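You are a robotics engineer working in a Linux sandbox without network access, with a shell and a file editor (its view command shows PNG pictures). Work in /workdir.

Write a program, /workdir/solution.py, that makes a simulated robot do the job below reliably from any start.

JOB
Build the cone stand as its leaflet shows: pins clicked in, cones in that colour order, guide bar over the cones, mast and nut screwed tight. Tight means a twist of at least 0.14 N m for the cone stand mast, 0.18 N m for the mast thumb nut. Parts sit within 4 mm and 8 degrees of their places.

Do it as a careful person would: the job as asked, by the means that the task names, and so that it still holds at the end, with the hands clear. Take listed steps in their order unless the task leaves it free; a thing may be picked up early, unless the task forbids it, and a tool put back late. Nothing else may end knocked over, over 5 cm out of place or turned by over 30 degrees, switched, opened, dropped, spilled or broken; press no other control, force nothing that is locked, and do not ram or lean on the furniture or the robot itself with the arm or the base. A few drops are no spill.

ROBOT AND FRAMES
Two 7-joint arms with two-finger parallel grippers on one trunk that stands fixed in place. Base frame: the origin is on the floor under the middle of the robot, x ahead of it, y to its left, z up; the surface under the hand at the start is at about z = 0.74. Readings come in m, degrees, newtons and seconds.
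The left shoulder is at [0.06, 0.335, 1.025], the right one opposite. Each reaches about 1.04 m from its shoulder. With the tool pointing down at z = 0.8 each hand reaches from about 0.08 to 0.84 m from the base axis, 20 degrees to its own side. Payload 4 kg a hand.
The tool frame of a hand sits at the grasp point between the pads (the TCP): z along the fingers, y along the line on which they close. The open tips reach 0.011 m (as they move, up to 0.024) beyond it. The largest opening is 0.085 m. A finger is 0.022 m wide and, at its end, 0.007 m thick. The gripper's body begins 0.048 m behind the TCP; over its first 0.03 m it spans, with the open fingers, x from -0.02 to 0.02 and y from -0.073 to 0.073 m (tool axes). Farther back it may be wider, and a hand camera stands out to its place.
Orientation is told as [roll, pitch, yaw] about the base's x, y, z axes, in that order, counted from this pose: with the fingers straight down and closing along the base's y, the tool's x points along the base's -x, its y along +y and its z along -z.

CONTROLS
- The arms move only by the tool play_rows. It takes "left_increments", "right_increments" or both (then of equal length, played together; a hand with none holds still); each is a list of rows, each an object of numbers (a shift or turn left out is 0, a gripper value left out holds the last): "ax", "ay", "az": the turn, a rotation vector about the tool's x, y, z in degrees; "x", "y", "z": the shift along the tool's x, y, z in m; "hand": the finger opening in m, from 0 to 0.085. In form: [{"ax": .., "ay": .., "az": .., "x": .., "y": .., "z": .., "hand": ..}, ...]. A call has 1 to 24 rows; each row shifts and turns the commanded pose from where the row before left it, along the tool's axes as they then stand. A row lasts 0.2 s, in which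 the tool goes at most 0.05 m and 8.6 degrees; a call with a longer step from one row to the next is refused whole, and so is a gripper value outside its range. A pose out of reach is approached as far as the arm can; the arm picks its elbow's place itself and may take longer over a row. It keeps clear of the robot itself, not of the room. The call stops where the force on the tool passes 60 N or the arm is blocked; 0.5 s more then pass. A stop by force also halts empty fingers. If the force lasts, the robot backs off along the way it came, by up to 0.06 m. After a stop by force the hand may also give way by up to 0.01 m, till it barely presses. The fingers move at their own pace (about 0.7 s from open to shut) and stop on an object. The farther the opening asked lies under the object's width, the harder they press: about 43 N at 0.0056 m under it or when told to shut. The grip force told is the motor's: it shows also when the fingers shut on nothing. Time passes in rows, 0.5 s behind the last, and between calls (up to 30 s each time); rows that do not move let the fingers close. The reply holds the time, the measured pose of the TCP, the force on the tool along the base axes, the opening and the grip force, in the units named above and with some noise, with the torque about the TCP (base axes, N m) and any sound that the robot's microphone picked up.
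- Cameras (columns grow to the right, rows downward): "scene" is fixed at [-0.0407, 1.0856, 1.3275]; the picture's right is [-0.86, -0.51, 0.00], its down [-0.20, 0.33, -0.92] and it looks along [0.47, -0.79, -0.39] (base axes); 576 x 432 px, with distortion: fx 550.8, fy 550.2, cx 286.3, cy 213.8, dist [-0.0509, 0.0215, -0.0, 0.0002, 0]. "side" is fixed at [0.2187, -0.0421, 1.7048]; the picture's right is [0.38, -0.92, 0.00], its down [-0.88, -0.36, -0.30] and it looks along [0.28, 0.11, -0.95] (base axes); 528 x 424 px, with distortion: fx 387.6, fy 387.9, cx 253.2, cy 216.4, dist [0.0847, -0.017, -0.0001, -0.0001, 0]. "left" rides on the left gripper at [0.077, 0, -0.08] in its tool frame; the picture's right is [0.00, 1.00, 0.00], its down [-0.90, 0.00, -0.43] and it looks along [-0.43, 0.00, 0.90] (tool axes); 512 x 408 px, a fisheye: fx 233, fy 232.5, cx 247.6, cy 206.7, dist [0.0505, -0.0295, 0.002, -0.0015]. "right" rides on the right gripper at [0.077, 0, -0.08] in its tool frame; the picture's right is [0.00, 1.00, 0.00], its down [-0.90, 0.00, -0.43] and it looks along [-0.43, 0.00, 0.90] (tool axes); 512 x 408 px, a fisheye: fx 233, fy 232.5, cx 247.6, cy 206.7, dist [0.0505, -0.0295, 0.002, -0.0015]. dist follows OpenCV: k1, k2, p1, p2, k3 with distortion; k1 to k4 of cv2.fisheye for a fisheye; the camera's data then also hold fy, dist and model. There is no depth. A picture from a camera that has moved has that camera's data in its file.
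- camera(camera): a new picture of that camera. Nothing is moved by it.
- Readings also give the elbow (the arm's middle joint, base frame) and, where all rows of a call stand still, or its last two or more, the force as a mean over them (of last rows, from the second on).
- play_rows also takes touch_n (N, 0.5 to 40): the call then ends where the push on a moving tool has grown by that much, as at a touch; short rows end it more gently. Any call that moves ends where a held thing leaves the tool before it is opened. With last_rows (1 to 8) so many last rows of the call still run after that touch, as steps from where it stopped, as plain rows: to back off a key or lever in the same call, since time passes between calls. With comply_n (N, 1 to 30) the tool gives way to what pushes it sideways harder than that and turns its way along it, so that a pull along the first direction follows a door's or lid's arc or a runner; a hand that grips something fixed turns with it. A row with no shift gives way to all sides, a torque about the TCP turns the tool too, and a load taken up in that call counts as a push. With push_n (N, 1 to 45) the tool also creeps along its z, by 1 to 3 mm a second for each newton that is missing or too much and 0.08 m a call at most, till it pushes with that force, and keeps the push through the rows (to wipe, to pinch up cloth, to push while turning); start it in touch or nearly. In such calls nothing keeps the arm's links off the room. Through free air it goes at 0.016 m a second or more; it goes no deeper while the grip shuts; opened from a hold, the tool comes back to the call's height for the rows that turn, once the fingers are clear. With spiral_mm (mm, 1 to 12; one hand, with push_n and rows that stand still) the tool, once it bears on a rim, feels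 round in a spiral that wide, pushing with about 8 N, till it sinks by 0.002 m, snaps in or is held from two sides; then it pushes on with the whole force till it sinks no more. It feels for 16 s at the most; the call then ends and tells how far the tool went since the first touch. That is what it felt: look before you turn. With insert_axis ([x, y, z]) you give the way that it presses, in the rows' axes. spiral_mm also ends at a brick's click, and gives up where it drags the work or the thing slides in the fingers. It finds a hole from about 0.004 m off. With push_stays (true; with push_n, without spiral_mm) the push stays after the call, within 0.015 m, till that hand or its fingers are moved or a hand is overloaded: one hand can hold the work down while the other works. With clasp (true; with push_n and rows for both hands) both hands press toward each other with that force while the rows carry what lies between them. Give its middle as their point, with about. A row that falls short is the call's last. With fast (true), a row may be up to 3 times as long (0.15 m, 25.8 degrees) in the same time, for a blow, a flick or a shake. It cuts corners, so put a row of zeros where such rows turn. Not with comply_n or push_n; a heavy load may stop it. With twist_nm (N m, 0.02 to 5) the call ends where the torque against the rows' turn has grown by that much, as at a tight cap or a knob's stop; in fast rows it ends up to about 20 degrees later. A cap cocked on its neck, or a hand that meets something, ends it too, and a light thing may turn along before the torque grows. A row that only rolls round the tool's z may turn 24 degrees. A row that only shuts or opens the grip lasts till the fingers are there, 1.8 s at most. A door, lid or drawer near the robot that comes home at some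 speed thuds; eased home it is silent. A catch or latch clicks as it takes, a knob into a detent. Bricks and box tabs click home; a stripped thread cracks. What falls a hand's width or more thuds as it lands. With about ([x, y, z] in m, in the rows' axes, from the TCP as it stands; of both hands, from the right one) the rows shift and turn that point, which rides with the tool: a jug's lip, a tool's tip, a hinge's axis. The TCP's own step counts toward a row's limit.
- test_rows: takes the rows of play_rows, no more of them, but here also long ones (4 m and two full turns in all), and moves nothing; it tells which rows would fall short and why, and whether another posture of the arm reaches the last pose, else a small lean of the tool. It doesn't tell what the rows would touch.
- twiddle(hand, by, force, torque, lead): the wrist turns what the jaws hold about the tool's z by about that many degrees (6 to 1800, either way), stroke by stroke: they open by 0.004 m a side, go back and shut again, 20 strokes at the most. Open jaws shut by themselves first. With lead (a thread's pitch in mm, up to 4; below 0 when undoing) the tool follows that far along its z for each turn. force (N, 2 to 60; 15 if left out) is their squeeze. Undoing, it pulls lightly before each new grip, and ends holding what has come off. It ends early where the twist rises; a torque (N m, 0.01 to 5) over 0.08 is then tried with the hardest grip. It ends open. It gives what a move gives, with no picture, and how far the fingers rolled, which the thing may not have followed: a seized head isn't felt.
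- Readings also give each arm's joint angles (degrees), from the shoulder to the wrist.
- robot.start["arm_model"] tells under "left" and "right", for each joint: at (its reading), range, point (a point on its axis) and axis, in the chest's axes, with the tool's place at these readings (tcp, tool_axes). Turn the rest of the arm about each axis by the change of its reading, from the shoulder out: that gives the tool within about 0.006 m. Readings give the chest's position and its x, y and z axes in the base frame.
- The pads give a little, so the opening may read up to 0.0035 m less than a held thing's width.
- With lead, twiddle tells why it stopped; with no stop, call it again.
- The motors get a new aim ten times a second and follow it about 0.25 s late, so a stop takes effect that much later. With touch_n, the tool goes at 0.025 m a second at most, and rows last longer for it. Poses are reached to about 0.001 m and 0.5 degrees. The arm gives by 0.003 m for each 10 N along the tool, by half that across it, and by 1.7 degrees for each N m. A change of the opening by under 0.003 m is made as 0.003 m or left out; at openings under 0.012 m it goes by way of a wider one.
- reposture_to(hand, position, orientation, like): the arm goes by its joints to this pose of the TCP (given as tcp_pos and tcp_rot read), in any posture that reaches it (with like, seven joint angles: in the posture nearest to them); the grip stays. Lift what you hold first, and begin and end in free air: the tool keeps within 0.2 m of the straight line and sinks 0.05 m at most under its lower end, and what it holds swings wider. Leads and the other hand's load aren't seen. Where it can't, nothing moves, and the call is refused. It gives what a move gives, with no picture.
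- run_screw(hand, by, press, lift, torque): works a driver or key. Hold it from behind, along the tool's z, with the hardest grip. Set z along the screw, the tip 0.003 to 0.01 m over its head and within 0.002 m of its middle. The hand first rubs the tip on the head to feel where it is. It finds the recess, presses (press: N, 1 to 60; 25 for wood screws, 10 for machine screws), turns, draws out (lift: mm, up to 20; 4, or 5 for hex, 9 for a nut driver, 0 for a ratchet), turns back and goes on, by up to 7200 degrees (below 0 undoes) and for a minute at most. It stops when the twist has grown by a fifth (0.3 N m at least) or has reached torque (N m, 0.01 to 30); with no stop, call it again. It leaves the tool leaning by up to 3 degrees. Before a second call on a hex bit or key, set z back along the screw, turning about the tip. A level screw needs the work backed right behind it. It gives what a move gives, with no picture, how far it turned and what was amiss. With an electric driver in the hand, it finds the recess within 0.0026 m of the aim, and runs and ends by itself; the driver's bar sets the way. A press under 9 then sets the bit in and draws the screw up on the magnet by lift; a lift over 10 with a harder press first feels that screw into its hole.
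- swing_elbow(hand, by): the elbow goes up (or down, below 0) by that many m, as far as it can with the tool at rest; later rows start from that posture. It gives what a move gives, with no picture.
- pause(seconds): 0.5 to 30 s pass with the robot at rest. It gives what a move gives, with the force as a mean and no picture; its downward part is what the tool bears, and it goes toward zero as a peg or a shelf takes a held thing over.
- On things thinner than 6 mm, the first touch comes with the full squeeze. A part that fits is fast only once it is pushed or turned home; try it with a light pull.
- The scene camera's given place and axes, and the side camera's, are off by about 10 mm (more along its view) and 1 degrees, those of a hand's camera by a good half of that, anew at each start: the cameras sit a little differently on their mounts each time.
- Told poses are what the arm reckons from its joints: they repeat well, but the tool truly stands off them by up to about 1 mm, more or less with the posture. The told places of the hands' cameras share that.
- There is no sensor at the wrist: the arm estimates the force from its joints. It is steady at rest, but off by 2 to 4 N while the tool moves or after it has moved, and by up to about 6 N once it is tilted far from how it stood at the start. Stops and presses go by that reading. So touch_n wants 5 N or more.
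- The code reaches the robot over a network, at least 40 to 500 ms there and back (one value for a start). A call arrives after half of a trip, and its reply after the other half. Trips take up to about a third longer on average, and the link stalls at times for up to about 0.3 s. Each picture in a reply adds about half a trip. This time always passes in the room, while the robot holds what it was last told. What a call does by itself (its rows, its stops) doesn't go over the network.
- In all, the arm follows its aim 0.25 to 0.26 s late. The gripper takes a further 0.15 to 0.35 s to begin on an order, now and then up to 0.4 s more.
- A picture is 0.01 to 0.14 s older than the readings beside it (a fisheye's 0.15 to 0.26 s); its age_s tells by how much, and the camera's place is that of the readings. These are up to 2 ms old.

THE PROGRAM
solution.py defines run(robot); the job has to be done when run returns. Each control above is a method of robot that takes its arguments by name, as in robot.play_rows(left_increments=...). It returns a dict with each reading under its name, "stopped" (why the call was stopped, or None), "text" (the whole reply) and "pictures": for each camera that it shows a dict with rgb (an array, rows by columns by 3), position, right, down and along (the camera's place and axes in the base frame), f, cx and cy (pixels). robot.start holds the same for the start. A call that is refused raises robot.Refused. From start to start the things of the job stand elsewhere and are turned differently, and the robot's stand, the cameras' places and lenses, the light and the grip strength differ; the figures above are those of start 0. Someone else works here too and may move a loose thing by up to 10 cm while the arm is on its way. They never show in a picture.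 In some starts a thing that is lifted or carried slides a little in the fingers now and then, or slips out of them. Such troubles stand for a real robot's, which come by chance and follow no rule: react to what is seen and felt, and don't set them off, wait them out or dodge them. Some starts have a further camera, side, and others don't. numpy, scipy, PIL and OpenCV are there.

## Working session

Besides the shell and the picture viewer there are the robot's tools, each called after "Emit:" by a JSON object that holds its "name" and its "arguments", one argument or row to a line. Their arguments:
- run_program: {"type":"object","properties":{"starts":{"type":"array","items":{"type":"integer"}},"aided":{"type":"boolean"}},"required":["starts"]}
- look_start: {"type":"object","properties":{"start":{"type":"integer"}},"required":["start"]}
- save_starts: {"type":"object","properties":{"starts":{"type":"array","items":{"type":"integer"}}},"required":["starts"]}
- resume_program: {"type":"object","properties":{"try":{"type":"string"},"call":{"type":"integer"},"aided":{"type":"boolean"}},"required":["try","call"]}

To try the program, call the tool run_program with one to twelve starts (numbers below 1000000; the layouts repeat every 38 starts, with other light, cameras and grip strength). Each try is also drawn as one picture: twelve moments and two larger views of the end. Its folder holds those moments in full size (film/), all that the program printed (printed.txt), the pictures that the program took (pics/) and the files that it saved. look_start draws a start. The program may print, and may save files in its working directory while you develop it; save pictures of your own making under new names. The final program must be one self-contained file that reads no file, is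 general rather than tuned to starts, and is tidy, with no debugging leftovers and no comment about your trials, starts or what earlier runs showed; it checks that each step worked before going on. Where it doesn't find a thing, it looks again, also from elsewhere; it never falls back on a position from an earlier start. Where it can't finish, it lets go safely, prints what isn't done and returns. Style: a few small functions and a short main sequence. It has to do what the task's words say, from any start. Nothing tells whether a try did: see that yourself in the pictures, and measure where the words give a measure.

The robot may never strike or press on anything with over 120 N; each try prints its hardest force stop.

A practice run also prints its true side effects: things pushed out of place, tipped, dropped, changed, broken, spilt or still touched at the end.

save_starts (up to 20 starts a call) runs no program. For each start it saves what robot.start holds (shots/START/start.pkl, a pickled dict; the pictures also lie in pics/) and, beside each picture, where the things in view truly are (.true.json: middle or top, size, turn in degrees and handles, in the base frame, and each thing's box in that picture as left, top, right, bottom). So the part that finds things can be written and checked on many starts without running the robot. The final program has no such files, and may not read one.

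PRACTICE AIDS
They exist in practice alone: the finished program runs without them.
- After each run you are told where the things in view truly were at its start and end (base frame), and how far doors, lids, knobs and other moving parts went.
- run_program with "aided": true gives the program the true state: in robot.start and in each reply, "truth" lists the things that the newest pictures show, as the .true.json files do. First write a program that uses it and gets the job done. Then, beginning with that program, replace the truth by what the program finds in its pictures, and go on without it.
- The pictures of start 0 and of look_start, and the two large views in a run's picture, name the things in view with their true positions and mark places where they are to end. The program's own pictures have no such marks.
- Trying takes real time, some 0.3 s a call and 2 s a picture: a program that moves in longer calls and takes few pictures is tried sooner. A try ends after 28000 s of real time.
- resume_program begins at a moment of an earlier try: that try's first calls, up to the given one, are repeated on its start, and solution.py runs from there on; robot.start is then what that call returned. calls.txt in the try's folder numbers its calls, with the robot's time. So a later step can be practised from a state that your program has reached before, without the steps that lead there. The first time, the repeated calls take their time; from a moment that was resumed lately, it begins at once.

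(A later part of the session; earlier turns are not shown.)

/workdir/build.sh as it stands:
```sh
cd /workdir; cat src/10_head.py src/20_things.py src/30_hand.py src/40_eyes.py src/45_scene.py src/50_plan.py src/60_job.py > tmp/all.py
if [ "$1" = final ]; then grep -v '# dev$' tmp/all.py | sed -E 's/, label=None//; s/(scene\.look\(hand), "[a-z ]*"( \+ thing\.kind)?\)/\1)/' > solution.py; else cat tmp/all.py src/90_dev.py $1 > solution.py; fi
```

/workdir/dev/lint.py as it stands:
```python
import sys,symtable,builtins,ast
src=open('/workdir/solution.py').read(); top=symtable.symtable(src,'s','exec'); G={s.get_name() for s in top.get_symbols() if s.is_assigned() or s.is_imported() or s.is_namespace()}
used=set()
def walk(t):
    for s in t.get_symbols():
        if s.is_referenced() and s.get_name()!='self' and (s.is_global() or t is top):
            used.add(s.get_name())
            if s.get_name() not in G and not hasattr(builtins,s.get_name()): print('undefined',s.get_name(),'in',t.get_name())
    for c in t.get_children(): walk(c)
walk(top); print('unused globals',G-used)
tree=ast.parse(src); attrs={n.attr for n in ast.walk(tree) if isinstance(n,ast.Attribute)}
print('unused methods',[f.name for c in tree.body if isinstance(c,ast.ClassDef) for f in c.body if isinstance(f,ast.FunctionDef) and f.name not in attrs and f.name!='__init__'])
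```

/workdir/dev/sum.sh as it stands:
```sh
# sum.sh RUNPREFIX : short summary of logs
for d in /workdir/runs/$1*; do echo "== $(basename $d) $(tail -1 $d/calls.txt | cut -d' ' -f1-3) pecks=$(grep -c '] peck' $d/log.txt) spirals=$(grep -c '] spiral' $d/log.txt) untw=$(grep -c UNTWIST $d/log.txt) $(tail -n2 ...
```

Emit:
{"name": "run_program", "arguments": {
  "starts": [1,4,7,10,13,16,19,22],
  "aided": true
}}

```text
start 1: the program ran to its end; ended at 2169 s after 1334 calls; force stops 0; side effects: none; picture: runs/058_start1/film.png
truly, at the start (base frame, m): cone stand base middle [0.65, 0.172, 0.748], turned -102.0 degrees; cone holder middle [0.327, 0.092, 0.762], turned -176.0 degrees; hemming thread cone middle [0.724, -0.173, 0.789], turned 86.0 degrees; cone holder middle [0.313, -0.049, 0.762], turned 20.0 degrees; hemming thread cone middle [0.641, -0.082, 0.789], turned -117.0 degrees; cone holder middle [0.72, -0.249, 0.762], turned 173.0 degrees; hemming thread cone middle [0.435, -0.204, 0.789], turned -19.0 degrees; thread guide bar middle [0.471, 0.176, 0.746], turned -116.0 degrees; cone stand mast middle [0.676, 0.005, 0.869], turned -86.0 degrees; spool pin middle [0.532, -0.006, 0.796], turned -86.0 degrees; spool pin middle [0.576, -0.002, 0.796], turned -86.0 degrees; spool pin middle [0.621, 0.001, 0.796], turned -86.0 degrees; mast thumb nut middle [0.515, -0.16, 0.747], turned 100.0 degrees; pin block middle [0.606, 0.0, 0.753], turned -86.0 degrees; quilt block frame middle [0.595, 0.435, 0.749], turned -90.0 degrees; cone stand leaflet middle [0.874, 0.035, 0.873], turned -90.0 degrees
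truly, at the end (base frame, m): cone stand base middle [0.651, 0.172, 0.748], turned -102.0 degrees; cone holder middle [0.643, 0.245, 0.778], turned 79.0 degrees; hemming thread cone middle [0.643, 0.245, 0.81], turned 87.0 degrees; cone holder middle [0.629, 0.176, 0.778], turned 51.0 degrees; hemming thread cone middle [0.629, 0.175, 0.81], turned -31.0 degrees; cone holder middle [0.614, 0.108, 0.778], turned -128.0 degrees; hemming thread cone middle [0.612, 0.109, 0.81], turned -17.0 degrees; thread guide bar middle [0.659, 0.17, 0.95], turned -102.0 degrees; cone stand mast middle [0.687, 0.164, 0.859], turned -67.0 degrees; spool pin middle [0.643, 0.244, 0.786], turned -88.0 degrees; spool pin middle [0.629, 0.176, 0.786], turned -55.0 degrees; spool pin middle [0.614, 0.108, 0.786], turned -85.0 degrees; mast thumb nut middle [0.628, 0.053, 0.752], turned 160.0 degrees; square patch middle [0.495, 0.585, 0.753], turned -90.0 degrees; strip patch middle [0.525, 0.65, 0.753], turned -90.0 degrees; quilt block frame middle [0.595, 0.435, 0.749], turned -90.0 degrees
Trying again because the holder was let go.
Trying again because the holder has been moved.
Trying again because the holder was let go.
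Trying again because the teal was let go.
Trying again because the nut was let go.
Trying again because no hand can bring the nut.
Trying again because no hand can bring the nut.
Trying again because no hand can bring the nut.
Trying again because no hand can bring the nut.
Trying again because no hand can bring the nut.
Stopped because no hand can bring the nut. Not done: running the nut down, turning the bar over the cones, screwing the nut tight, the last look

start 4: the program ran to its end; ended at 2211 s after 1218 calls; force stops 0; side effects: none; picture: runs/058_start4/film.png
truly, at the start (base frame, m): cone stand base middle [0.671, 0.296, 0.748], turned -76.0 degrees; cone holder middle [0.39, 0.153, 0.762], turned -179.0 degrees; hemming thread cone middle [0.611, -0.101, 0.789], turned -162.0 degrees; cone holder middle [0.479, 0.054, 0.762], turned 165.0 degrees; hemming thread cone middle [0.535, -0.154, 0.789], turned -91.0 degrees; cone holder middle [0.713, -0.06, 0.762], turned 92.0 degrees; hemming thread cone middle [0.455, -0.126, 0.789], turned 136.0 degrees; thread guide bar middle [0.455, 0.33, 0.746], turned 25.0 degrees; cone stand mast middle [0.715, 0.114, 0.869], turned -92.0 degrees; spool pin middle [0.57, 0.118, 0.796], turned -92.0 degrees; spool pin middle [0.615, 0.117, 0.796], turned -92.0 degrees; spool pin middle [0.66, 0.116, 0.796], turned -92.0 degrees; mast thumb nut middle [0.43, 0.221, 0.747], turned 66.0 degrees; quilt block frame middle [0.595, 0.535, 0.749], turned -90.0 degrees; square patch middle [0.495, 0.685, 0.753], turned -90.0 degrees; strip patch middle [0.645, 0.685, 0.753], turned -90.0 degrees
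truly, at the end (base frame, m): cone stand base middle [0.671, 0.296, 0.748], turned -76.0 degrees; cone holder middle [0.632, 0.359, 0.778], turned -178.0 degrees; hemming thread cone middle [0.632, 0.36, 0.81], turned -158.0 degrees; cone holder middle [0.65, 0.291, 0.778], turned 176.0 degrees; hemming thread cone middle [0.651, 0.291, 0.81], turned -92.0 degrees; cone holder middle [0.667, 0.223, 0.778], turned 62.0 degrees; hemming thread cone middle [0.667, 0.225, 0.81], turned 141.0 degrees; thread guide bar middle [0.68, 0.298, 0.952], turned -74.0 degrees; cone stand mast middle [0.707, 0.306, 0.859], turned -71.0 degrees; spool pin middle [0.632, 0.359, 0.786], turned -72.0 degrees; spool pin middle [0.649, 0.291, 0.786], turned -29.0 degrees; spool pin middle [0.667, 0.223, 0.786], turned -91.0 degrees; mast thumb nut middle [0.707, 0.306, 0.966], turned -90.0 degrees; quilt block frame middle [0.595, 0.535, 0.749], turned -90.0 degrees; square patch middle [0.495, 0.685, 0.753], turned -90.0 degrees; strip patch middle [0.525, 0.75, 0.753], turned -90.0 degrees
Trying again because the pink was let go.
Trying again because the bar slipped out of the fingers.
Trying again because the nut was let go.
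Trying again because the nut is upside down, for its thread doesn't catch.

start 7: the program ran to its end; ended at 2410 s after 1249 calls; force stops 0; side effects: none; picture: runs/058_start7/film.png
truly, at the start (base frame, m): cone stand base middle [0.593, 0.172, 0.748], turned 5.0 degrees; cone holder middle [0.502, -0.23, 0.762], turned 7.0 degrees; hemming thread cone middle [0.373, -0.101, 0.789], turned 108.0 degrees; cone holder middle [0.811, -0.276, 0.762], turned 142.0 degrees; hemming thread cone middle [0.528, -0.13, 0.789], turned 118.0 degrees; cone holder middle [0.662, -0.127, 0.762], turned -84.0 degrees; hemming thread cone middle [0.674, -0.215, 0.789], turned -91.0 degrees; thread guide bar middle [0.375, 0.162, 0.746], turned 127.0 degrees; cone stand mast middle [0.653, -0.025, 0.869], turned -88.0 degrees; spool pin middle [0.508, -0.031, 0.796], turned -88.0 degrees; spool pin middle [0.553, -0.029, 0.796], turned -88.0 degrees; spool pin middle [0.598, -0.027, 0.796], turned -88.0 degrees; mast thumb nut middle [0.407, -0.173, 0.747], turned -171.0 degrees; pin block middle [0.583, -0.028, 0.753], turned -88.0 degrees; quilt block frame middle [0.595, 0.385, 0.749], turned -90.0 degrees
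truly, at the end (base frame, m): cone stand base middle [0.593, 0.173, 0.748], turned 5.0 degrees; cone holder middle [0.525, 0.145, 0.778], turned 21.0 degrees; hemming thread cone middle [0.525, 0.146, 0.81], turned 34.0 degrees; cone holder middle [0.664, 0.156, 0.778], turned 151.0 degrees; hemming thread cone middle [0.594, 0.151, 0.81], turned 148.0 degrees; cone holder middle [0.594, 0.15, 0.778], turned -36.0 degrees; hemming thread cone middle [0.665, 0.156, 0.81], turned 111.0 degrees; thread guide bar middle [0.591, 0.182, 0.952], turned 3.0 degrees; cone stand mast middle [0.59, 0.21, 0.859], turned -85.0 degrees; spool pin middle [0.525, 0.145, 0.786], turned -98.0 degrees; spool pin middle [0.594, 0.15, 0.786], turned -76.0 degrees; spool pin middle [0.664, 0.156, 0.786], turned -88.0 degrees; mast thumb nut middle [0.59, 0.21, 0.966], turned 166.0 degrees; square patch middle [0.495, 0.535, 0.753], turned -90.0 degrees; strip patch middle [0.525, 0.6, 0.753], turned -90.0 degrees; strip patch middle [0.54, 0.665, 0.753], turned -90.0 degrees
Trying again because the holder was let go.
Trying again because the nut has been moved.
Trying again because the orange was let go.
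Trying again because the pink was let go.

start 10: the program ran to its end; ended at 1425 s after 914 calls; force stops 0; side effects: none; picture: runs/058_start10/film.png
truly, at the start (base frame, m): cone stand base middle [0.645, 0.186, 0.748], turned -83.0 degrees; cone holder middle [0.419, -0.075, 0.762], turned 98.0 degrees; hemming thread cone middle [0.713, -0.229, 0.789], turned -49.0 degrees; cone holder middle [0.605, -0.2, 0.762], turned -57.0 degrees; hemming thread cone middle [0.538, -0.106, 0.789], turned -160.0 degrees; cone holder middle [0.692, -0.073, 0.762], turned -161.0 degrees; hemming thread cone middle [0.42, -0.251, 0.789], turned -8.0 degrees; thread guide bar middle [0.388, 0.248, 0.746], turned -25.0 degrees; cone stand mast middle [0.625, 0.008, 0.869], turned -90.0 degrees; spool pin middle [0.48, 0.009, 0.796], turned -90.0 degrees; spool pin middle [0.525, 0.009, 0.796], turned -90.0 degrees; spool pin middle [0.57, 0.009, 0.796], turned -90.0 degrees; mast thumb nut middle [0.536, 0.268, 0.747], turned 111.0 degrees; pin block middle [0.555, 0.009, 0.753], turned -90.0 degrees
truly, at the end (base frame, m): cone stand base middle [0.646, 0.186, 0.748], turned -83.0 degrees; cone holder middle [0.615, 0.253, 0.778], turned 98.0 degrees; hemming thread cone middle [0.613, 0.252, 0.81], turned -50.0 degrees; cone holder middle [0.633, 0.114, 0.778], turned -68.0 degrees; hemming thread cone middle [0.624, 0.184, 0.81], turned -160.0 degrees; cone holder middle [0.624, 0.183, 0.778], turned -170.0 degrees; hemming thread cone middle [0.633, 0.115, 0.81], turned -7.0 degrees; thread guide bar middle [0.654, 0.187, 0.952], turned -82.0 degrees; cone stand mast middle [0.683, 0.191, 0.859], turned -57.0 degrees; spool pin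 middle [0.614, 0.253, 0.786], turned -80.0 degrees; spool pin middle [0.624, 0.183, 0.786], turned -39.0 degrees; spool pin middle [0.632, 0.114, 0.786], turned -88.0 degrees; mast thumb nut middle [0.683, 0.191, 0.966], turned 90.0 degrees; square patch middle [0.495, 0.585, 0.753], turned -90.0 degrees; strip patch middle [0.525, 0.65, 0.753], turned -90.0 degrees; quilt block frame middle [0.595, 0.435, 0.749], turned -90.0 degrees
Trying again because the pin slipped out of the fingers.
Trying again because the holder was let go.

start 13: the program ran to its end; ended at 2699 s after 1558 calls; force stops 0; side effects: none; picture: runs/058_start13/film.png
truly, at the start (base frame, m): cone stand base middle [0.664, 0.245, 0.748], turned -71.0 degrees; cone holder middle [0.419, 0.163, 0.762], turned 26.0 degrees; hemming thread cone middle [0.312, 0.047, 0.789], turned 99.0 degrees; cone holder middle [0.447, 0.047, 0.762], turned 90.0 degrees; hemming thread cone middle [0.619, -0.133, 0.789], turned 62.0 degrees; cone holder middle [0.665, 0.0, 0.762], turned -115.0 degrees; hemming thread cone middle [0.531, -0.045, 0.789], turned -83.0 degrees; thread guide bar middle [0.433, 0.321, 0.746], turned -104.0 degrees; cone stand mast middle [0.697, 0.083, 0.869], turned -87.0 degrees; spool pin middle [0.552, 0.076, 0.796], turned -87.0 degrees; spool pin middle [0.597, 0.078, 0.796], turned -87.0 degrees; spool pin middle [0.642, 0.08, 0.796], turned -87.0 degrees; mast thumb nut middle [0.527, -0.169, 0.747], turned -127.0 degrees; pin block middle [0.627, 0.079, 0.753], turned -87.0 degrees; quilt block frame middle [0.595, 0.485, 0.749], turned -90.0 degrees; cone stand leaflet middle [0.876, 0.082, 0.873], turned -89.0 degrees
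truly, at the end (base frame, m): cone stand base middle [0.664, 0.245, 0.748], turned -71.0 degrees; cone holder middle [0.621, 0.304, 0.778], turned 40.0 degrees; hemming thread cone middle [0.621, 0.304, 0.81], turned 105.0 degrees; cone holder middle [0.644, 0.237, 0.778], turned 129.0 degrees; hemming thread cone middle [0.644, 0.238, 0.81], turned -175.0 degrees; cone holder middle [0.667, 0.171, 0.778], turned -97.0 degrees; hemming thread cone middle [0.667, 0.171, 0.81], turned -81.0 degrees; thread guide bar middle [0.673, 0.248, 0.95], turned -72.0 degrees; cone stand mast middle [0.7, 0.257, 0.859], turned -62.0 degrees; spool pin middle [0.62, 0.304, 0.786], turned -60.0 degrees; spool pin middle [0.644, 0.237, 0.786], turned -27.0 degrees; spool pin middle [0.667, 0.171, 0.786], turned -87.0 degrees; mast thumb nut middle [0.692, 0.227, 0.763], turned -86.0 degrees; square patch middle [0.495, 0.635, 0.753], turned -90.0 degrees; quilt block frame middle [0.595, 0.485, 0.749], turned -90.0 degrees; strip patch middle [0.525, 0.7, 0.753], turned -90.0 degrees
Trying again because the holder was let go.
Trying again because the holder was let go.
Trying again because the orange was let go.
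Trying again because the teal was let go.
Trying again because the teal has been moved.
Trying again because the teal has been moved.
Trying again because the nut was let go.
Trying again because no hand can bring the nut.
Trying again because no hand can bring the nut.
Trying again because no hand can bring the nut.
Trying again because no hand can bring the nut.
Trying again because no hand can bring the nut.
Stopped because no hand can bring the nut. Not done: running the nut down, turning the bar over the cones, screwing the nut tight, the last look

start 16: the program ran to its end; ended at 1600 s after 1066 calls; force stops 0; side effects: none; picture: runs/058_start16/film.png
truly, at the start (base frame, m): cone stand base middle [0.59, 0.125, 0.748], turned -92.0 degrees; cone holder middle [0.486, -0.221, 0.762], turned -32.0 degrees; hemming thread cone middle [0.498, -0.334, 0.789], turned 128.0 degrees; cone holder middle [0.807, -0.281, 0.762], turned 98.0 degrees; hemming thread cone middle [0.608, -0.17, 0.789], turned -63.0 degrees; cone holder middle [0.708, -0.102, 0.762], turned 15.0 degrees; hemming thread cone middle [0.317, -0.017, 0.789], turned 95.0 degrees; thread guide bar middle [0.411, 0.165, 0.746], turned 112.0 degrees; cone stand mast middle [0.673, -0.022, 0.869], turned -88.0 degrees; spool pin middle [0.528, -0.026, 0.796], turned -88.0 degrees; spool pin middle [0.573, -0.025, 0.796], turned -88.0 degrees; spool pin middle [0.618, -0.024, 0.796], turned -88.0 degrees; mast thumb nut middle [0.522, -0.093, 0.747], turned -96.0 degrees; pin block middle [0.603, -0.024, 0.753], turned -88.0 degrees; quilt block frame middle [0.595, 0.385, 0.749], turned -90.0 degrees; square patch middle [0.495, 0.535, 0.753], turned -90.0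 degrees
truly, at the end (base frame, m): cone stand base middle [0.59, 0.125, 0.748], turned -92.0 degrees; cone holder middle [0.57, 0.196, 0.778], turned -33.0 degrees; hemming thread cone middle [0.571, 0.197, 0.81], turned 117.0 degrees; cone holder middle [0.565, 0.056, 0.778], turned 128.0 degrees; hemming thread cone middle [0.568, 0.125, 0.81], turned -64.0 degrees; cone holder middle [0.568, 0.126, 0.778], turned -22.0 degrees; hemming thread cone middle [0.566, 0.055, 0.81], turned 96.0 degrees; thread guide bar middle [0.599, 0.124, 0.952], turned -91.0 degrees; cone stand mast middle [0.628, 0.124, 0.859], turned -79.0 degrees; spool pin middle [0.57, 0.196, 0.786], turned -79.0 degrees; spool pin middle [0.568, 0.126, 0.786], turned -48.0 degrees; spool pin middle [0.566, 0.056, 0.786], turned -91.0 degrees; mast thumb nut middle [0.628, 0.124, 0.966], turned -16.0 degrees; square patch middle [0.495, 0.535, 0.753], turned -90.0 degrees; strip patch middle [0.525, 0.6, 0.753], turned -90.0 degrees; strip patch middle [0.54, 0.665, 0.753], turned -90.0 degrees
Trying again because the holder was let go.
Trying again because the nut was let go.
Trying again because the nut is upside down, for its thread doesn't catch.

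start 19: the program ran to its end; ended at 2152 s after 1262 calls; force stops 0; side effects: cones block tipped; picture: runs/058_start19/film.png
truly, at the start (base frame, m): cone stand base middle [0.652, 0.125, 0.748], turned -91.0 degrees; cone holder middle [0.521, -0.171, 0.762], turned -47.0 degrees; hemming thread cone middle [0.645, -0.29, 0.789], turned -39.0 degrees; cone holder middle [0.301, -0.016, 0.762], turned 82.0 degrees; hemming thread cone middle [0.648, -0.185, 0.789], turned -4.0 degrees; cone holder middle [0.748, -0.251, 0.762], turned -154.0 degrees; hemming thread cone middle [0.338, -0.17, 0.789], turned 97.0 degrees; thread guide bar middle [0.436, 0.124, 0.746], turned -171.0 degrees; cone stand mast middle [0.694, -0.072, 0.869], turned -87.0 degrees; spool pin middle [0.549, -0.08, 0.796], turned -87.0 degrees; spool pin middle [0.594, -0.077, 0.796], turned -87.0 degrees; spool pin middle [0.639, -0.075, 0.796], turned -87.0 degrees; mast thumb nut middle [0.471, -0.036, 0.747], turned -109.0 degrees; quilt block frame middle [0.595, 0.385, 0.749], turned -90.0 degrees; pin block middle [0.624, -0.076, 0.753], turned -87.0 degrees; cone stand leaflet middle [0.842, 0.015, 0.873], turned -88.0 degrees
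truly, at the end (base frame, m): cone stand base middle [0.652, 0.125, 0.748], turned -91.0 degrees; cone holder middle [0.63, 0.125, 0.778], turned -6.0 degrees; hemming thread cone middle [0.615, -0.346, 0.76], turned 24.0 degrees; cone holder middle [0.632, 0.195, 0.778], turned 82.0 degrees; hemming thread cone middle [0.648, -0.185, 0.789], turned -4.0 degrees; cone holder middle [0.629, 0.058, 0.78], turned -152.0 degrees; hemming thread cone middle [0.337, -0.169, 0.789], turned 97.0 degrees; thread guide bar middle [0.431, 0.123, 0.746], turned -170.0 degrees; cone stand mast middle [0.689, 0.124, 0.859], turned -113.0 degrees; spool pin middle [0.631, 0.195, 0.786], turned -78.0 degrees; spool pin middle [0.63, 0.125, 0.786], turned -46.0 degrees; spool pin middle [0.629, 0.058, 0.786], turned -87.0 degrees; mast thumb nut middle [0.471, -0.036, 0.747], turned -109.0 degrees; square patch middle [0.495, 0.535, 0.753], turned -90.0 degrees; strip patch middle [0.525, 0.6, 0.753], turned -90.0 degrees; strip patch middle [0.54, 0.665, 0.753], turned -90.0 degrees
Trying again because the holder was let go.
Trying again because the orange was let go.
Trying again because the orange has been moved.
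Trying again because the orange has been moved.
Trying again because the orange has been moved.
Trying again because the orange has been moved.
Trying again because the fingers missed the orange.
Stopped because the fingers missed the orange. Not done: the orange cone, the teal cone, the pink cone, the guide bar, running the nut down, turning the bar over the cones, screwing the nut tight, the last look

start 22: the program ran to its end; ended at 3599 s after 2060 calls; force stops 0; side effects: cones teal was dropped, not set down; cones pink was dropped, not set down; cones orange was dropped, not set down; picture: runs/058_start22/film.png
truly, at the start (base frame, m): cone stand base middle [0.644, 0.187, 0.748], turned -103.0 degrees; cone holder middle [0.503, -0.097, 0.762], turned 103.0 degrees; hemming thread cone middle [0.586, -0.174, 0.789], turned -176.0 degrees; cone holder middle [0.419, -0.055, 0.762], turned -165.0 degrees; hemming thread cone middle [0.704, -0.09, 0.789], turned -15.0 degrees; cone holder middle [0.762, -0.224, 0.762], turned 165.0 degrees; hemming thread cone middle [0.614, -0.086, 0.789], turned 41.0 degrees; thread guide bar middle [0.434, 0.224, 0.746], turned 120.0 degrees; cone stand mast middle [0.698, -0.006, 0.869], turned -97.0 degrees; spool pin middle [0.555, 0.012, 0.796], turned -97.0 degrees; spool pin middle [0.599, 0.006, 0.796], turned -97.0 degrees; spool pin middle [0.644, 0.001, 0.796], turned -97.0 degrees; mast thumb nut middle [0.493, -0.004, 0.747], turned -76.0 degrees; pin block middle [0.629, 0.003, 0.753], turned -97.0 degrees; quilt block frame middle [0.595, 0.435, 0.749], turned -90.0 degrees; cone stand leaflet middle [0.87, 0.038, 0.873], turned -89.0 degrees
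truly, at the end (base frame, m): cone stand base middle [0.644, 0.187, 0.748], turned -103.0 degrees; cone holder middle [0.622, 0.192, 0.778], turned 98.0 degrees; hemming thread cone middle [0.638, 0.261, 0.81], turned 106.0 degrees; cone holder middle [0.638, 0.26, 0.778], turned -104.0 degrees; hemming thread cone middle [0.624, 0.193, 0.81], turned -121.0 degrees; cone holder middle [0.607, 0.123, 0.778], turned -6.0 degrees; hemming thread cone middle [0.608, 0.123, 0.81], turned -62.0 degrees; thread guide bar middle [0.653, 0.185, 0.95], turned -102.0 degrees; cone stand mast middle [0.681, 0.179, 0.859], turned -115.0 degrees; spool pin middle [0.638, 0.26, 0.786], turned -88.0 degrees; spool pin middle [0.622, 0.192, 0.786], turned -55.0 degrees; spool pin middle [0.607, 0.123, 0.786], turned -97.0 degrees; mast thumb nut middle [0.591, 0.158, 0.768], turned -147.0 degrees; square patch middle [0.495, 0.585, 0.753], turned -90.0 degrees; strip patch middle [0.525, 0.65, 0.753], turned -90.0 degrees; quilt block frame middle [0.595, 0.435, 0.749], turned -90.0 degrees
Trying again because the holder has been moved.
Trying again because the holder was let go.
Trying again because the holder was let go.
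Trying again because the fingers met something at the holder.
Trying again because the holder was let go.
Trying again because the orange was let go.
Trying again because the teal was let go.
Trying again because the pink was let go.
Trying again because the nut was let go.
Trying again because no hand can bring the nut.
Trying again because no hand can bring the nut.
Trying again because no hand can bring the nut.
Trying again because no hand can bring the nut.
Trying again because no hand can bring the nut.
Stopped because no hand can bring the nut. Not done: running the nut down, turning the bar over the cones, screwing the nut tight, the last look
```

```bash
cd /workdir && sh dev/sum.sh 058 40 | cut -c1-190
```

```text
== 058_start1 1334 2168.8 s pecks=17 spirals=0 untw=19 Trying again because no hand can bring the nut.
Stopped because no hand can bring the nut. Not done: running the nut down, turning the bar over the cones, screwing the nut tight, the last look
[476] SETBACK the holder was let go
[602]    fallen holder [0.202] [  0.496   0.277   0.751   1.346 -18.292] None
[602] relay holder 3.3 1.9 [  0.42    0.      0.74  168.297   0.   ] left [-0.     0.     0.037] 15 30.0
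[614] SETBACK the holder has been moved
[752]    fallen holder [0.503 0.119] [  0.497   0.27    0.784  59.472 170.104] None
[752] relay holder inf 22.8 [  0.44    0.      0.766   0.    110.5  ] left [0.009 0.    0.007] -135 59.47
[787] set down 4.6
[937]    fallen holder [0.97  0.046] [  0.443   0.005   0.766   5.281 109.717] ('L', [0.2, -0.5, 0.4], 'tilt', 110)
[937] relay holder 4.3 3.2 [  0.48    0.08    0.74  168.362   0.   ] left [-0.008  0.     0.03 ] 65 -174.71
[974] set down -0.7
[1126] SETBACK the holder was let go
[1284] SETBACK the teal was let go
[1421]    fallen teal [0.694 0.338] [  0.557   0.019   0.793 109.94   97.94 ] ('L', [1.4, -0.0, 0.7], 'tilt', 96)
[1421] relay teal 1.9 2.5 [  0.42    0.      0.74  168.243   0.   ] right [-0.008  0.     0.05 ] 55 -70.06
[1450] set down 0.3
[1606] SETBACK the nut was let go
[1724]    fallen nut [0.653] [ 0.649  0.09   0.761 -1.497 -1.054] ('L', [0.5, -1.2, 4.2], 'tilt', 3)
[1835] SETBACK no hand can bring the nut
[1912] SETBACK no hand can bring the nut
[1976] SETBACK no hand can bring the nut
[2040] SETBACK no hand can bring the nut
[2103] SETBACK no hand can bring the nut
[2164] SETBACK no hand can bring the nut
== 058_start10 914 1425.0 s pecks=15 spirals=0 untw=6 Trying again because the pin slipped out of the fingers.
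Trying again because the holder was let go.
[334] STOPPED 336.4 stopped in row 6 (left hand): the held thing left the tool; the commanded pose is now the measured one [ 0.573  0.194  0.862 25.1   -0.1  ] [-1.1  1.1
[334] SETBACK the pin slipped out of the fingers
[445]    fallen pin [0.763 0.649] [  0.541   0.129   0.748 245.617  91.809] ('L', [0.9, 0.6, 0.5], 'tilt', 90)
[652] SETBACK the holder was let go
[767]    fallen holder [0.743] [ 0.61  -0.001  0.767  6.645  0.286] ('L', [0.9, 0.2, 1.1], 'tilt', 0)
[767] relay holder 4.2 3.1 [  0.66  -0.1    0.74 187.4    0.  ] right [0.    0.    0.035] 0 20.0
[799] set down 0.9
== 058_start13 1558 2699.2 s pecks=13 spirals=0 untw=25 Trying again because no hand can bring the nut.
Stopped because no hand can bring the nut. Not done: running the nut down, turning the bar over the cones, screwing the nut tight, the last look
[451] SETBACK the holder was let go
[580]    fallen holder [0.271 0.121] [  0.571   0.287   0.765 272.378 144.009] ('L', [5.4, 10.7, -24.3], 'tilt', 24)
[743] SETBACK the holder was let go
[878]    fallen holder [0.757 0.156] [  0.524   0.235   0.766 174.821 109.271] ('L', [-0.2, 0.9, 0.6], 'tilt', 110)
[878] relay holder inf 19.4 [  0.46    0.04    0.766  45.    110.5  ] left [-0.006  0.     0.028] 105 -5.17
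[913] set down 0.5
[1057]    fallen holder [0.928 0.032] [  0.462   0.041   0.766  45.05  109.6  ] ('L', [0.7, 0.4, 0.5], 'tilt', 110)
[1057] relay holder 5.8 4.9 [  0.44   -0.1     0.74  199.243   0.   ] left [-0.008  0.     0.03 ] 65 -134.94
[1096] set down -0.1
[1234] SETBACK the orange was let go
[1377]    fallen orange [0.732] [ 0.621  0.305  0.763 12.863 -0.294] ('L', [0.7, 0.6, 2.2], 'tilt', 0)
[1402] SETBACK the teal was let go
[1531]    fallen teal [0.584 0.282] [ 0.643  0.234  0.807 71.262 46.454] ('L', [-1.0, -6.1, 6.7], 'tilt', 44)
[1531] relay teal 2.3 2.5 [  0.64   -0.04    0.74  199.292   0.   ] left [-0.008  0.     0.1  ] 55 -108.73
[1545] SETBACK the teal has been moved
[1661]    fallen teal [0.786 0.31 ] [  0.471   0.151   0.765 153.465  95.408] ('L', [1.4, 0.4, 0.6], 'tilt', 96)
[1661] relay teal 7.9 3.3 [  0.44    0.02    0.74  199.177   0.   ] left [-0.008  0.     0.05 ] 65 -26.53
[1697] set down 1.5
[1777] SETBACK the teal has been moved
[1960] SETBACK the nut was let go
[2091]    fallen nut [0.633] [ 0.69   0.227  0.761 -3.151 -3.074] ('L', [-1.2, 0.4, 5.2], 'tilt', 0)
[2091] SETBACK no hand can bring the nut
[2210]    fallen nut [0.647] [ 0.691  0.227  0.761 -2.732 -0.815] ('L', [-1.0, -0.0, 5.4], 'tilt', 0)
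[2210] SETBACK no hand can bring the nut
[2324]    fallen nut [0.581] [ 0.691  0.228  0.76  -2.303 -4.448] ('L', [-0.4, 0.5, 4.3], 'tilt', 0)
[2324] SETBACK no hand can bring the nut
[2449]    fallen nut [0.581] [ 0.691  0.227  0.76  -2.205 -4.315] ('L', [-0.9, 0.3, 4.7], 'tilt', 0)
[2449] SETBACK no hand can bring the nut
[2563]    fallen nut [0.488] [ 0.691  0.227  0.761 -1.9   -1.352] ('L', [-1.0, -0.2, 5.3], 'tilt', 0)
[2563] SETBACK no hand can bring the nut
[2681]    fallen nut [0.491] [ 0.691  0.228  0.759 -1.732 -2.539] ('L', [-0.5, 0.7, 3.9], 'tilt', 0)
[2681] SETBACK no hand can bring the nut
== 058_start16 1066 1599.6 s pecks=13 spirals=0 untw=8 Trying again because the nut was let go.
Trying again because the nut is upside down, for its thread doesn't catch.
[465] SETBACK the holder was let go
[759] SETBACK the nut was let go
[835] SETBACK the nut is upside down, for its thread doesn't catch
[887] set down -0.1
[1030]    fallen nut [0.842 0.56 ] [  0.438   0.019   0.756   0.607 182.328] ('L', [-1.7, -0.2, 1.4], 'tilt', 180)
[1030] relay nut inf 20.9 [  0.44    0.04    0.752 135.     90.   ] right [-0.009  0.     0.014] 135 180.60
[1056] set down 2.1
[1160]    fallen nut [0.761 0.463] [  0.441   0.042   0.752 132.099  92.883] ('L', [-1.9, 0.5, 0.0], 'tilt', 90)
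[1160] relay nut 4.3 4.0 [  0.46    0.08    0.74  178.204   0.   ] right [-0.008  0.     0.013] 55 -47.90
[1188] set down -0.2
== 058_start19 1262 2151.7 s pecks=8 spirals=0 untw=15 Trying again because the fingers missed the orange.
Stopped because the fingers missed the orange. Not done: the orange cone, the teal cone, the pink cone, the guide bar, running the nut down, turning the bar over the cones, screwing the nut 
[522] SETBACK the holder was let go
[631]    fallen holder [0.703] [ 0.613  0.094  0.757 -1.609 -0.708] ('L', [0.1, -0.5, 1.8], 'tilt', 0)
[631] relay holder 6.0 5.2 [  0.52    0.04    0.74  178.853   0.   ] left [0.    0.    0.035] 0 -100.0
[659] set down 1.6
[810] SETBACK the orange was let go
[920]    fallen orange [0.39  0.182] [  0.643  -0.075   0.756 181.516 110.294] ('L', [40.8, 111.3, -49.6], 'tilt', 0)
[920] relay orange inf 25.6 [ 0.52   0.1    0.766 90.    96.6  ] left [-0.009  0.     0.051] 135 1.51
[957] set down -7.1
[1095]    fallen orange [0.508 0.153] [ 0.52   0.11   0.763 91.183 91.803] ('L', [-126.7, 246.1, -27.7], 'tilt', 0)
[1095] relay orange 7.9 8.1 [  0.58   -0.06    0.74  178.906   0.   ] right [-0.008  0.     0.1  ] 55 -88.81
[1112] SETBACK the orange has been moved
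[1235]    fallen orange [0.267 0.457] [  0.532   0.216   0.754 443.775  75.923] ('L', [-121.0, 353.5, -22.9], 'tilt', 0)
[1235] relay orange 5.8 6.1 [  0.58   -0.06    0.74  178.904   0.   ] left [-0.008  0.     0.1  ] 55 -96.22
[1254] SETBACK the orange has been moved
[1393]    fallen orange [0.518 0.163] [ 0.52   0.11   0.762 91.316 91.99 ] ('L', [-126.4, 246.0, -28.6], 'tilt', 0)
[1393] relay orange 8.2 8.3 [  0.58   -0.06    0.74  178.917   0.   ] right [-0.009  0.     0.101] 45 -88.68
[1412] SETBACK the orange has been moved
[1514]    fallen orange [0.257 0.448] [  0.532   0.215   0.754 443.828  75.42 ] ('L', [-120.9, 353.2, -22.8], 'tilt', 0)
[1514] relay orange 6.0 6.3 [  0.58   -0.06    0.74  178.924   0.   ] left [-0.009  0.     0.101] 45 -96.17
[1533] SETBACK the orange has been moved
[1659]    fallen orange [0.328 0.497] [  0.534   0.227   0.753 437.79   88.138] ('L', [-124.1, 364.3, -34.5], 'tilt', 0)
[1659] relay orange 13.1 13.0 [  0.54   -0.1     0.74  178.864   0.   ] right [0.008 0.    0.029] -40 77.78
[1686] set down -8.7
[1806]    fallen orange [0.238 0.241] [  0.371  -0.266   0.737 232.367  73.176] ('L', [62.7, -59.5, -38.0], 'tilt', 0)
[1806] relay orange 11.3 10.0 [  0.56   -0.04    0.74  178.864   0.   ] left [-0.008  0.     0.05 ] 55 52.36
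[1840] set down -8.7
[1968]    fallen orange [0.371 0.203] [ 0.735 -0.025  0.751  5.355 71.038] None
[1968] relay orange 4.2 4.3 [  0.52    0.04    0.74  178.864   0.   ] left [-0.008  0.     0.1  ] 55 -174.64
[1986] opening 0.0
[1986] SETBACK the fingers missed the orange
[2120]    fallen orange [0.411 0.231] [ 0.734 -0.025  0.751  6.4   69.188] None
[2120] relay orange 3.6 3.5 [  0.52   0.04   0.74 178.82   0.  ] left [0.008 0.    0.1  ] -40 6.39
[2140] opening 0.0
[2140] SETBACK the fingers missed the orange
== 058_start22 2060 3599.4 s pecks=17 spirals=0 untw=33 Trying again because no hand can bring the nut.
Stopped because no hand can bring the nut. Not done: running the nut down, turning the bar over the cones, screwing the nut tight, the last look
[444] SETBACK the holder has been moved
[518] SETBACK the holder was let go
[657]    fallen holder [0.746 0.205] [  0.476   0.111   0.767 106.945 110.109] ('L', [1.0, 0.7, 0.9], 'tilt', 110)
[657] relay holder 4.6 3.1 [  0.44    0.08    0.74  167.569   0.   ] right [-0.008  0.     0.03 ] 65 -73.05
[692] set down -0.6
[809] SETBACK the holder was let go
[966]    fallen holder [0.475] [  0.507  -0.028   0.752 -30.742  -9.831] ('L', [0.5, 3.6, 4.2], 'tilt', 21)
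[966] relay holder 4.3 3.1 [  0.5   -0.1    0.74 167.58   0.  ] right [0.    0.    0.035] 0 80.0
[983] SETBACK the fingers met something at the holder
[1103]    fallen holder [0.488] [  0.503  -0.029   0.753 -32.354 -11.927] ('L', [1.3, 2.8, 5.2], 'tilt', 21)
[1103] relay holder 4.2 3.0 [  0.5    -0.1     0.74  167.569   0.   ] left [0.    0.    0.035] 0 -100.0
[1133] set down 11.2
[1262] SETBACK the holder was let go
[1414]    fallen holder [0.572 0.152] [  0.534   0.094   0.767 132.53  109.666] ('L', [0.3, 0.2, 1.1], 'tilt', 110)
[1414] relay holder 14.0 12.5 [  0.44   0.08   0.74 167.55   0.  ] right [-0.008  0.     0.03 ] 65 -47.46
[1448] set down -0.4
[1574] SETBACK the orange was let go
[1696]    fallen orange [0.62  0.278] [  0.588   0.042   0.771 289.737  83.573] ('L', [1.5, 0.9, 1.2], 'tilt', 80)
[1696] relay orange 4.1 3.9 [  0.5    -0.1     0.74  167.366   0.   ] left [-0.008  0.     0.1  ] 55 109.73
[1727] set down 1.9
[1868] SETBACK the teal was let go
[1991]    fallen teal [0.591 0.358] [  0.639   0.175   0.793 116.245 104.521] ('L', [-0.1, -0.2, 2.7], 'tilt', 100)
[1991] relay teal inf 24.3 [ 0.46   0.1    0.766 45.    96.6  ] left [-0.006  0.     0.098] 105 -63.75
[2026] set down -1.4
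[2168]    fallen teal [1.029 0.284] [ 0.461  0.101  0.766 45.744 96.934] ('L', [0.6, -0.0, 0.4], 'tilt', 96)
[2168] relay teal 2.5 1.2 [  0.5    -0.1     0.74  167.934   0.   ] left [-0.008  0.     0.05 ] 55 -134.25
[2203] set down -0.3
[2337] SETBACK the pink was let go
[2454]    fallen pink [0.588 0.203] [  0.682   0.049   0.77  203.589 100.08 ] ('L', [2.9, 1.0, 1.8], 'tilt', 96)
[2454] relay pink inf 18.0 [ 0.54  -0.08   0.766 90.    96.6  ] left [-0.008  0.     0.05 ] 120 23.58
[2490] set down 1.3
[2615]    fallen pink [0.761 0.11 ] [ 0.541 -0.079  0.769 90.405 98.414] ('L', [1.4, -1.0, 1.3], 'tilt', 96)
[2615] relay pink 1.9 0.7 [  0.54   -0.1     0.74  167.613   0.   ] right [-0.008  0.     0.05 ] 55 -89.59
[2647] set down 1.4
[2814] SETBACK the nut was let go
[2947]    fallen nut [0.513] [0.593 0.156 0.759 1.946 0.956] ('L', [2.1, -2.0, -1.7], 'tilt', 90)
[2947] SETBACK no hand can bring the nut
[3070]    fallen nut [0.558] [ 0.593  0.155  0.76  -1.081  1.124] ('L', [2.0, -2.6, -0.3], 'tilt', 90)
[3070] SETBACK no hand can bring the nut
[3199]    fallen nut [0.515] [0.593 0.156 0.759 0.239 2.49 ] ('L', [1.5, -1.6, -1.4], 'tilt', 90)
== 058_start4 1218 2210.9 s pecks=15 spirals=0 untw=14 Trying again because the nut was let go.
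Trying again because the nut is upside down, for its thread doesn't catch.
[707] SETBACK the pink was let go
[854]    fallen pink [0.552 0.253] [  0.521  -0.01    0.768 205.649  98.037] ('L', [2.2, 0.7, 1.2], 'tilt', 96)
[854] relay pink 3.7 2.4 [  0.54    0.      0.74  194.511   0.   ] left [-0.008  0.     0.05 ] 65 25.64
[892] set down 1.4
[1029] STOPPED 1032.2 stopped in row 1 (left hand): the held thing left the tool; the commanded pose is now the measured one [  0.443   0.355   0.795 115.204  15.   ] [-1
[1029] SETBACK the bar slipped out of the fingers
[1170] SETBACK the nut was let go
[1285] SETBACK the nut is upside down, for its thread doesn't catch
[1358] set down -0.3
[1516]    fallen nut [0.934 0.631] [  0.541  -0.001   0.755   2.055 182.831] None
[1516] relay nut inf 18.3 [ 0.54   0.     0.752 45.    90.   ] left [-0.009  0.     0.014] 135 -177.94
[1555] set down 0.5
[1696]    fallen nut [0.749 0.459] [ 0.544 -0.003  0.753 44.67  92.889] ('L', [1.8, 0.9, 0.3], 'tilt', 90)
[1696] relay nut 3.4 2.7 [  0.58   -0.04    0.74  194.426   0.   ] left [-0.009  0.     0.014] 45 -135.32
[1733] set down -0.4
== 058_start7 1249 2409.7 s pecks=13 spirals=0 untw=12 Trying again because the orange was let go.
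Trying again because the pink was let go.
[607] SETBACK the holder was let go
[725] SETBACK the nut has been moved
[785] set down -0.1
[1033] SETBACK the orange was let go
[1197]    fallen orange [0.804 0.358] [  0.443  -0.07    0.766 326.861  96.945] ('L', [0.3, -0.6, 0.4], 'tilt', 96)
[1197] relay orange 1.7 0.7 [  0.4     0.      0.74  -85.238   0.   ] right [-0.008  0.     0.05 ] 55 146.86
[1228] set down -0.6
[1410] SETBACK the pink was let go
[1554]    fallen pink [0.688 0.229] [  0.69   -0.059   0.765 157.081  96.981] ('L', [8.8, -4.5, -1.1], 'tilt', 96)
[1554] relay pink inf 20.1 [ 0.44   0.04   0.766  0.    96.6  ] right [0.006 0.    0.048] -105 157.08
[1591] set down -1.6
[1733]    fallen pink [0.743 0.135] [  0.449   0.039   0.769 359.389  98.607] ('L', [-0.5, -1.0, 1.5], 'tilt', 96)
[1733] relay pink 2.1 1.4 [  0.58  -0.14   0.74 -85.24   0.  ] right [-0.008  0.     0.05 ] 55 179.38
[1775] set down 0.6
```

```bash
cd /workdir && sh build.sh final && ./py lint.py; awk 'length>121' solution.py; grep -nE 'note\(|record\(|# dev|truth|open\(|label' solution.py; cp solution.py old/final_e.py; grep -h DROP runs/058_start22/log.txt runs/058_start7/log.txt runs/058_start13/log.txt
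```

```text
unused globals {'run'}
unused methods []
[518] DROP holder 4 14
[809] DROP holder 1 11
[1262] DROP holder 12 13
[1574] DROP orange 6 14
[1868] DROP teal 9 11
[2337] DROP pink 4 10
[2814] DROP nut 7 11
[607] DROP holder 2 12
[1033] DROP orange 7 9
[1410] DROP pink 4 11
[451] DROP holder 6 8
[743] DROP holder 8 10
[1234] DROP orange 11 12
[1402] DROP teal 9 11
[1960] DROP nut 13 15
```

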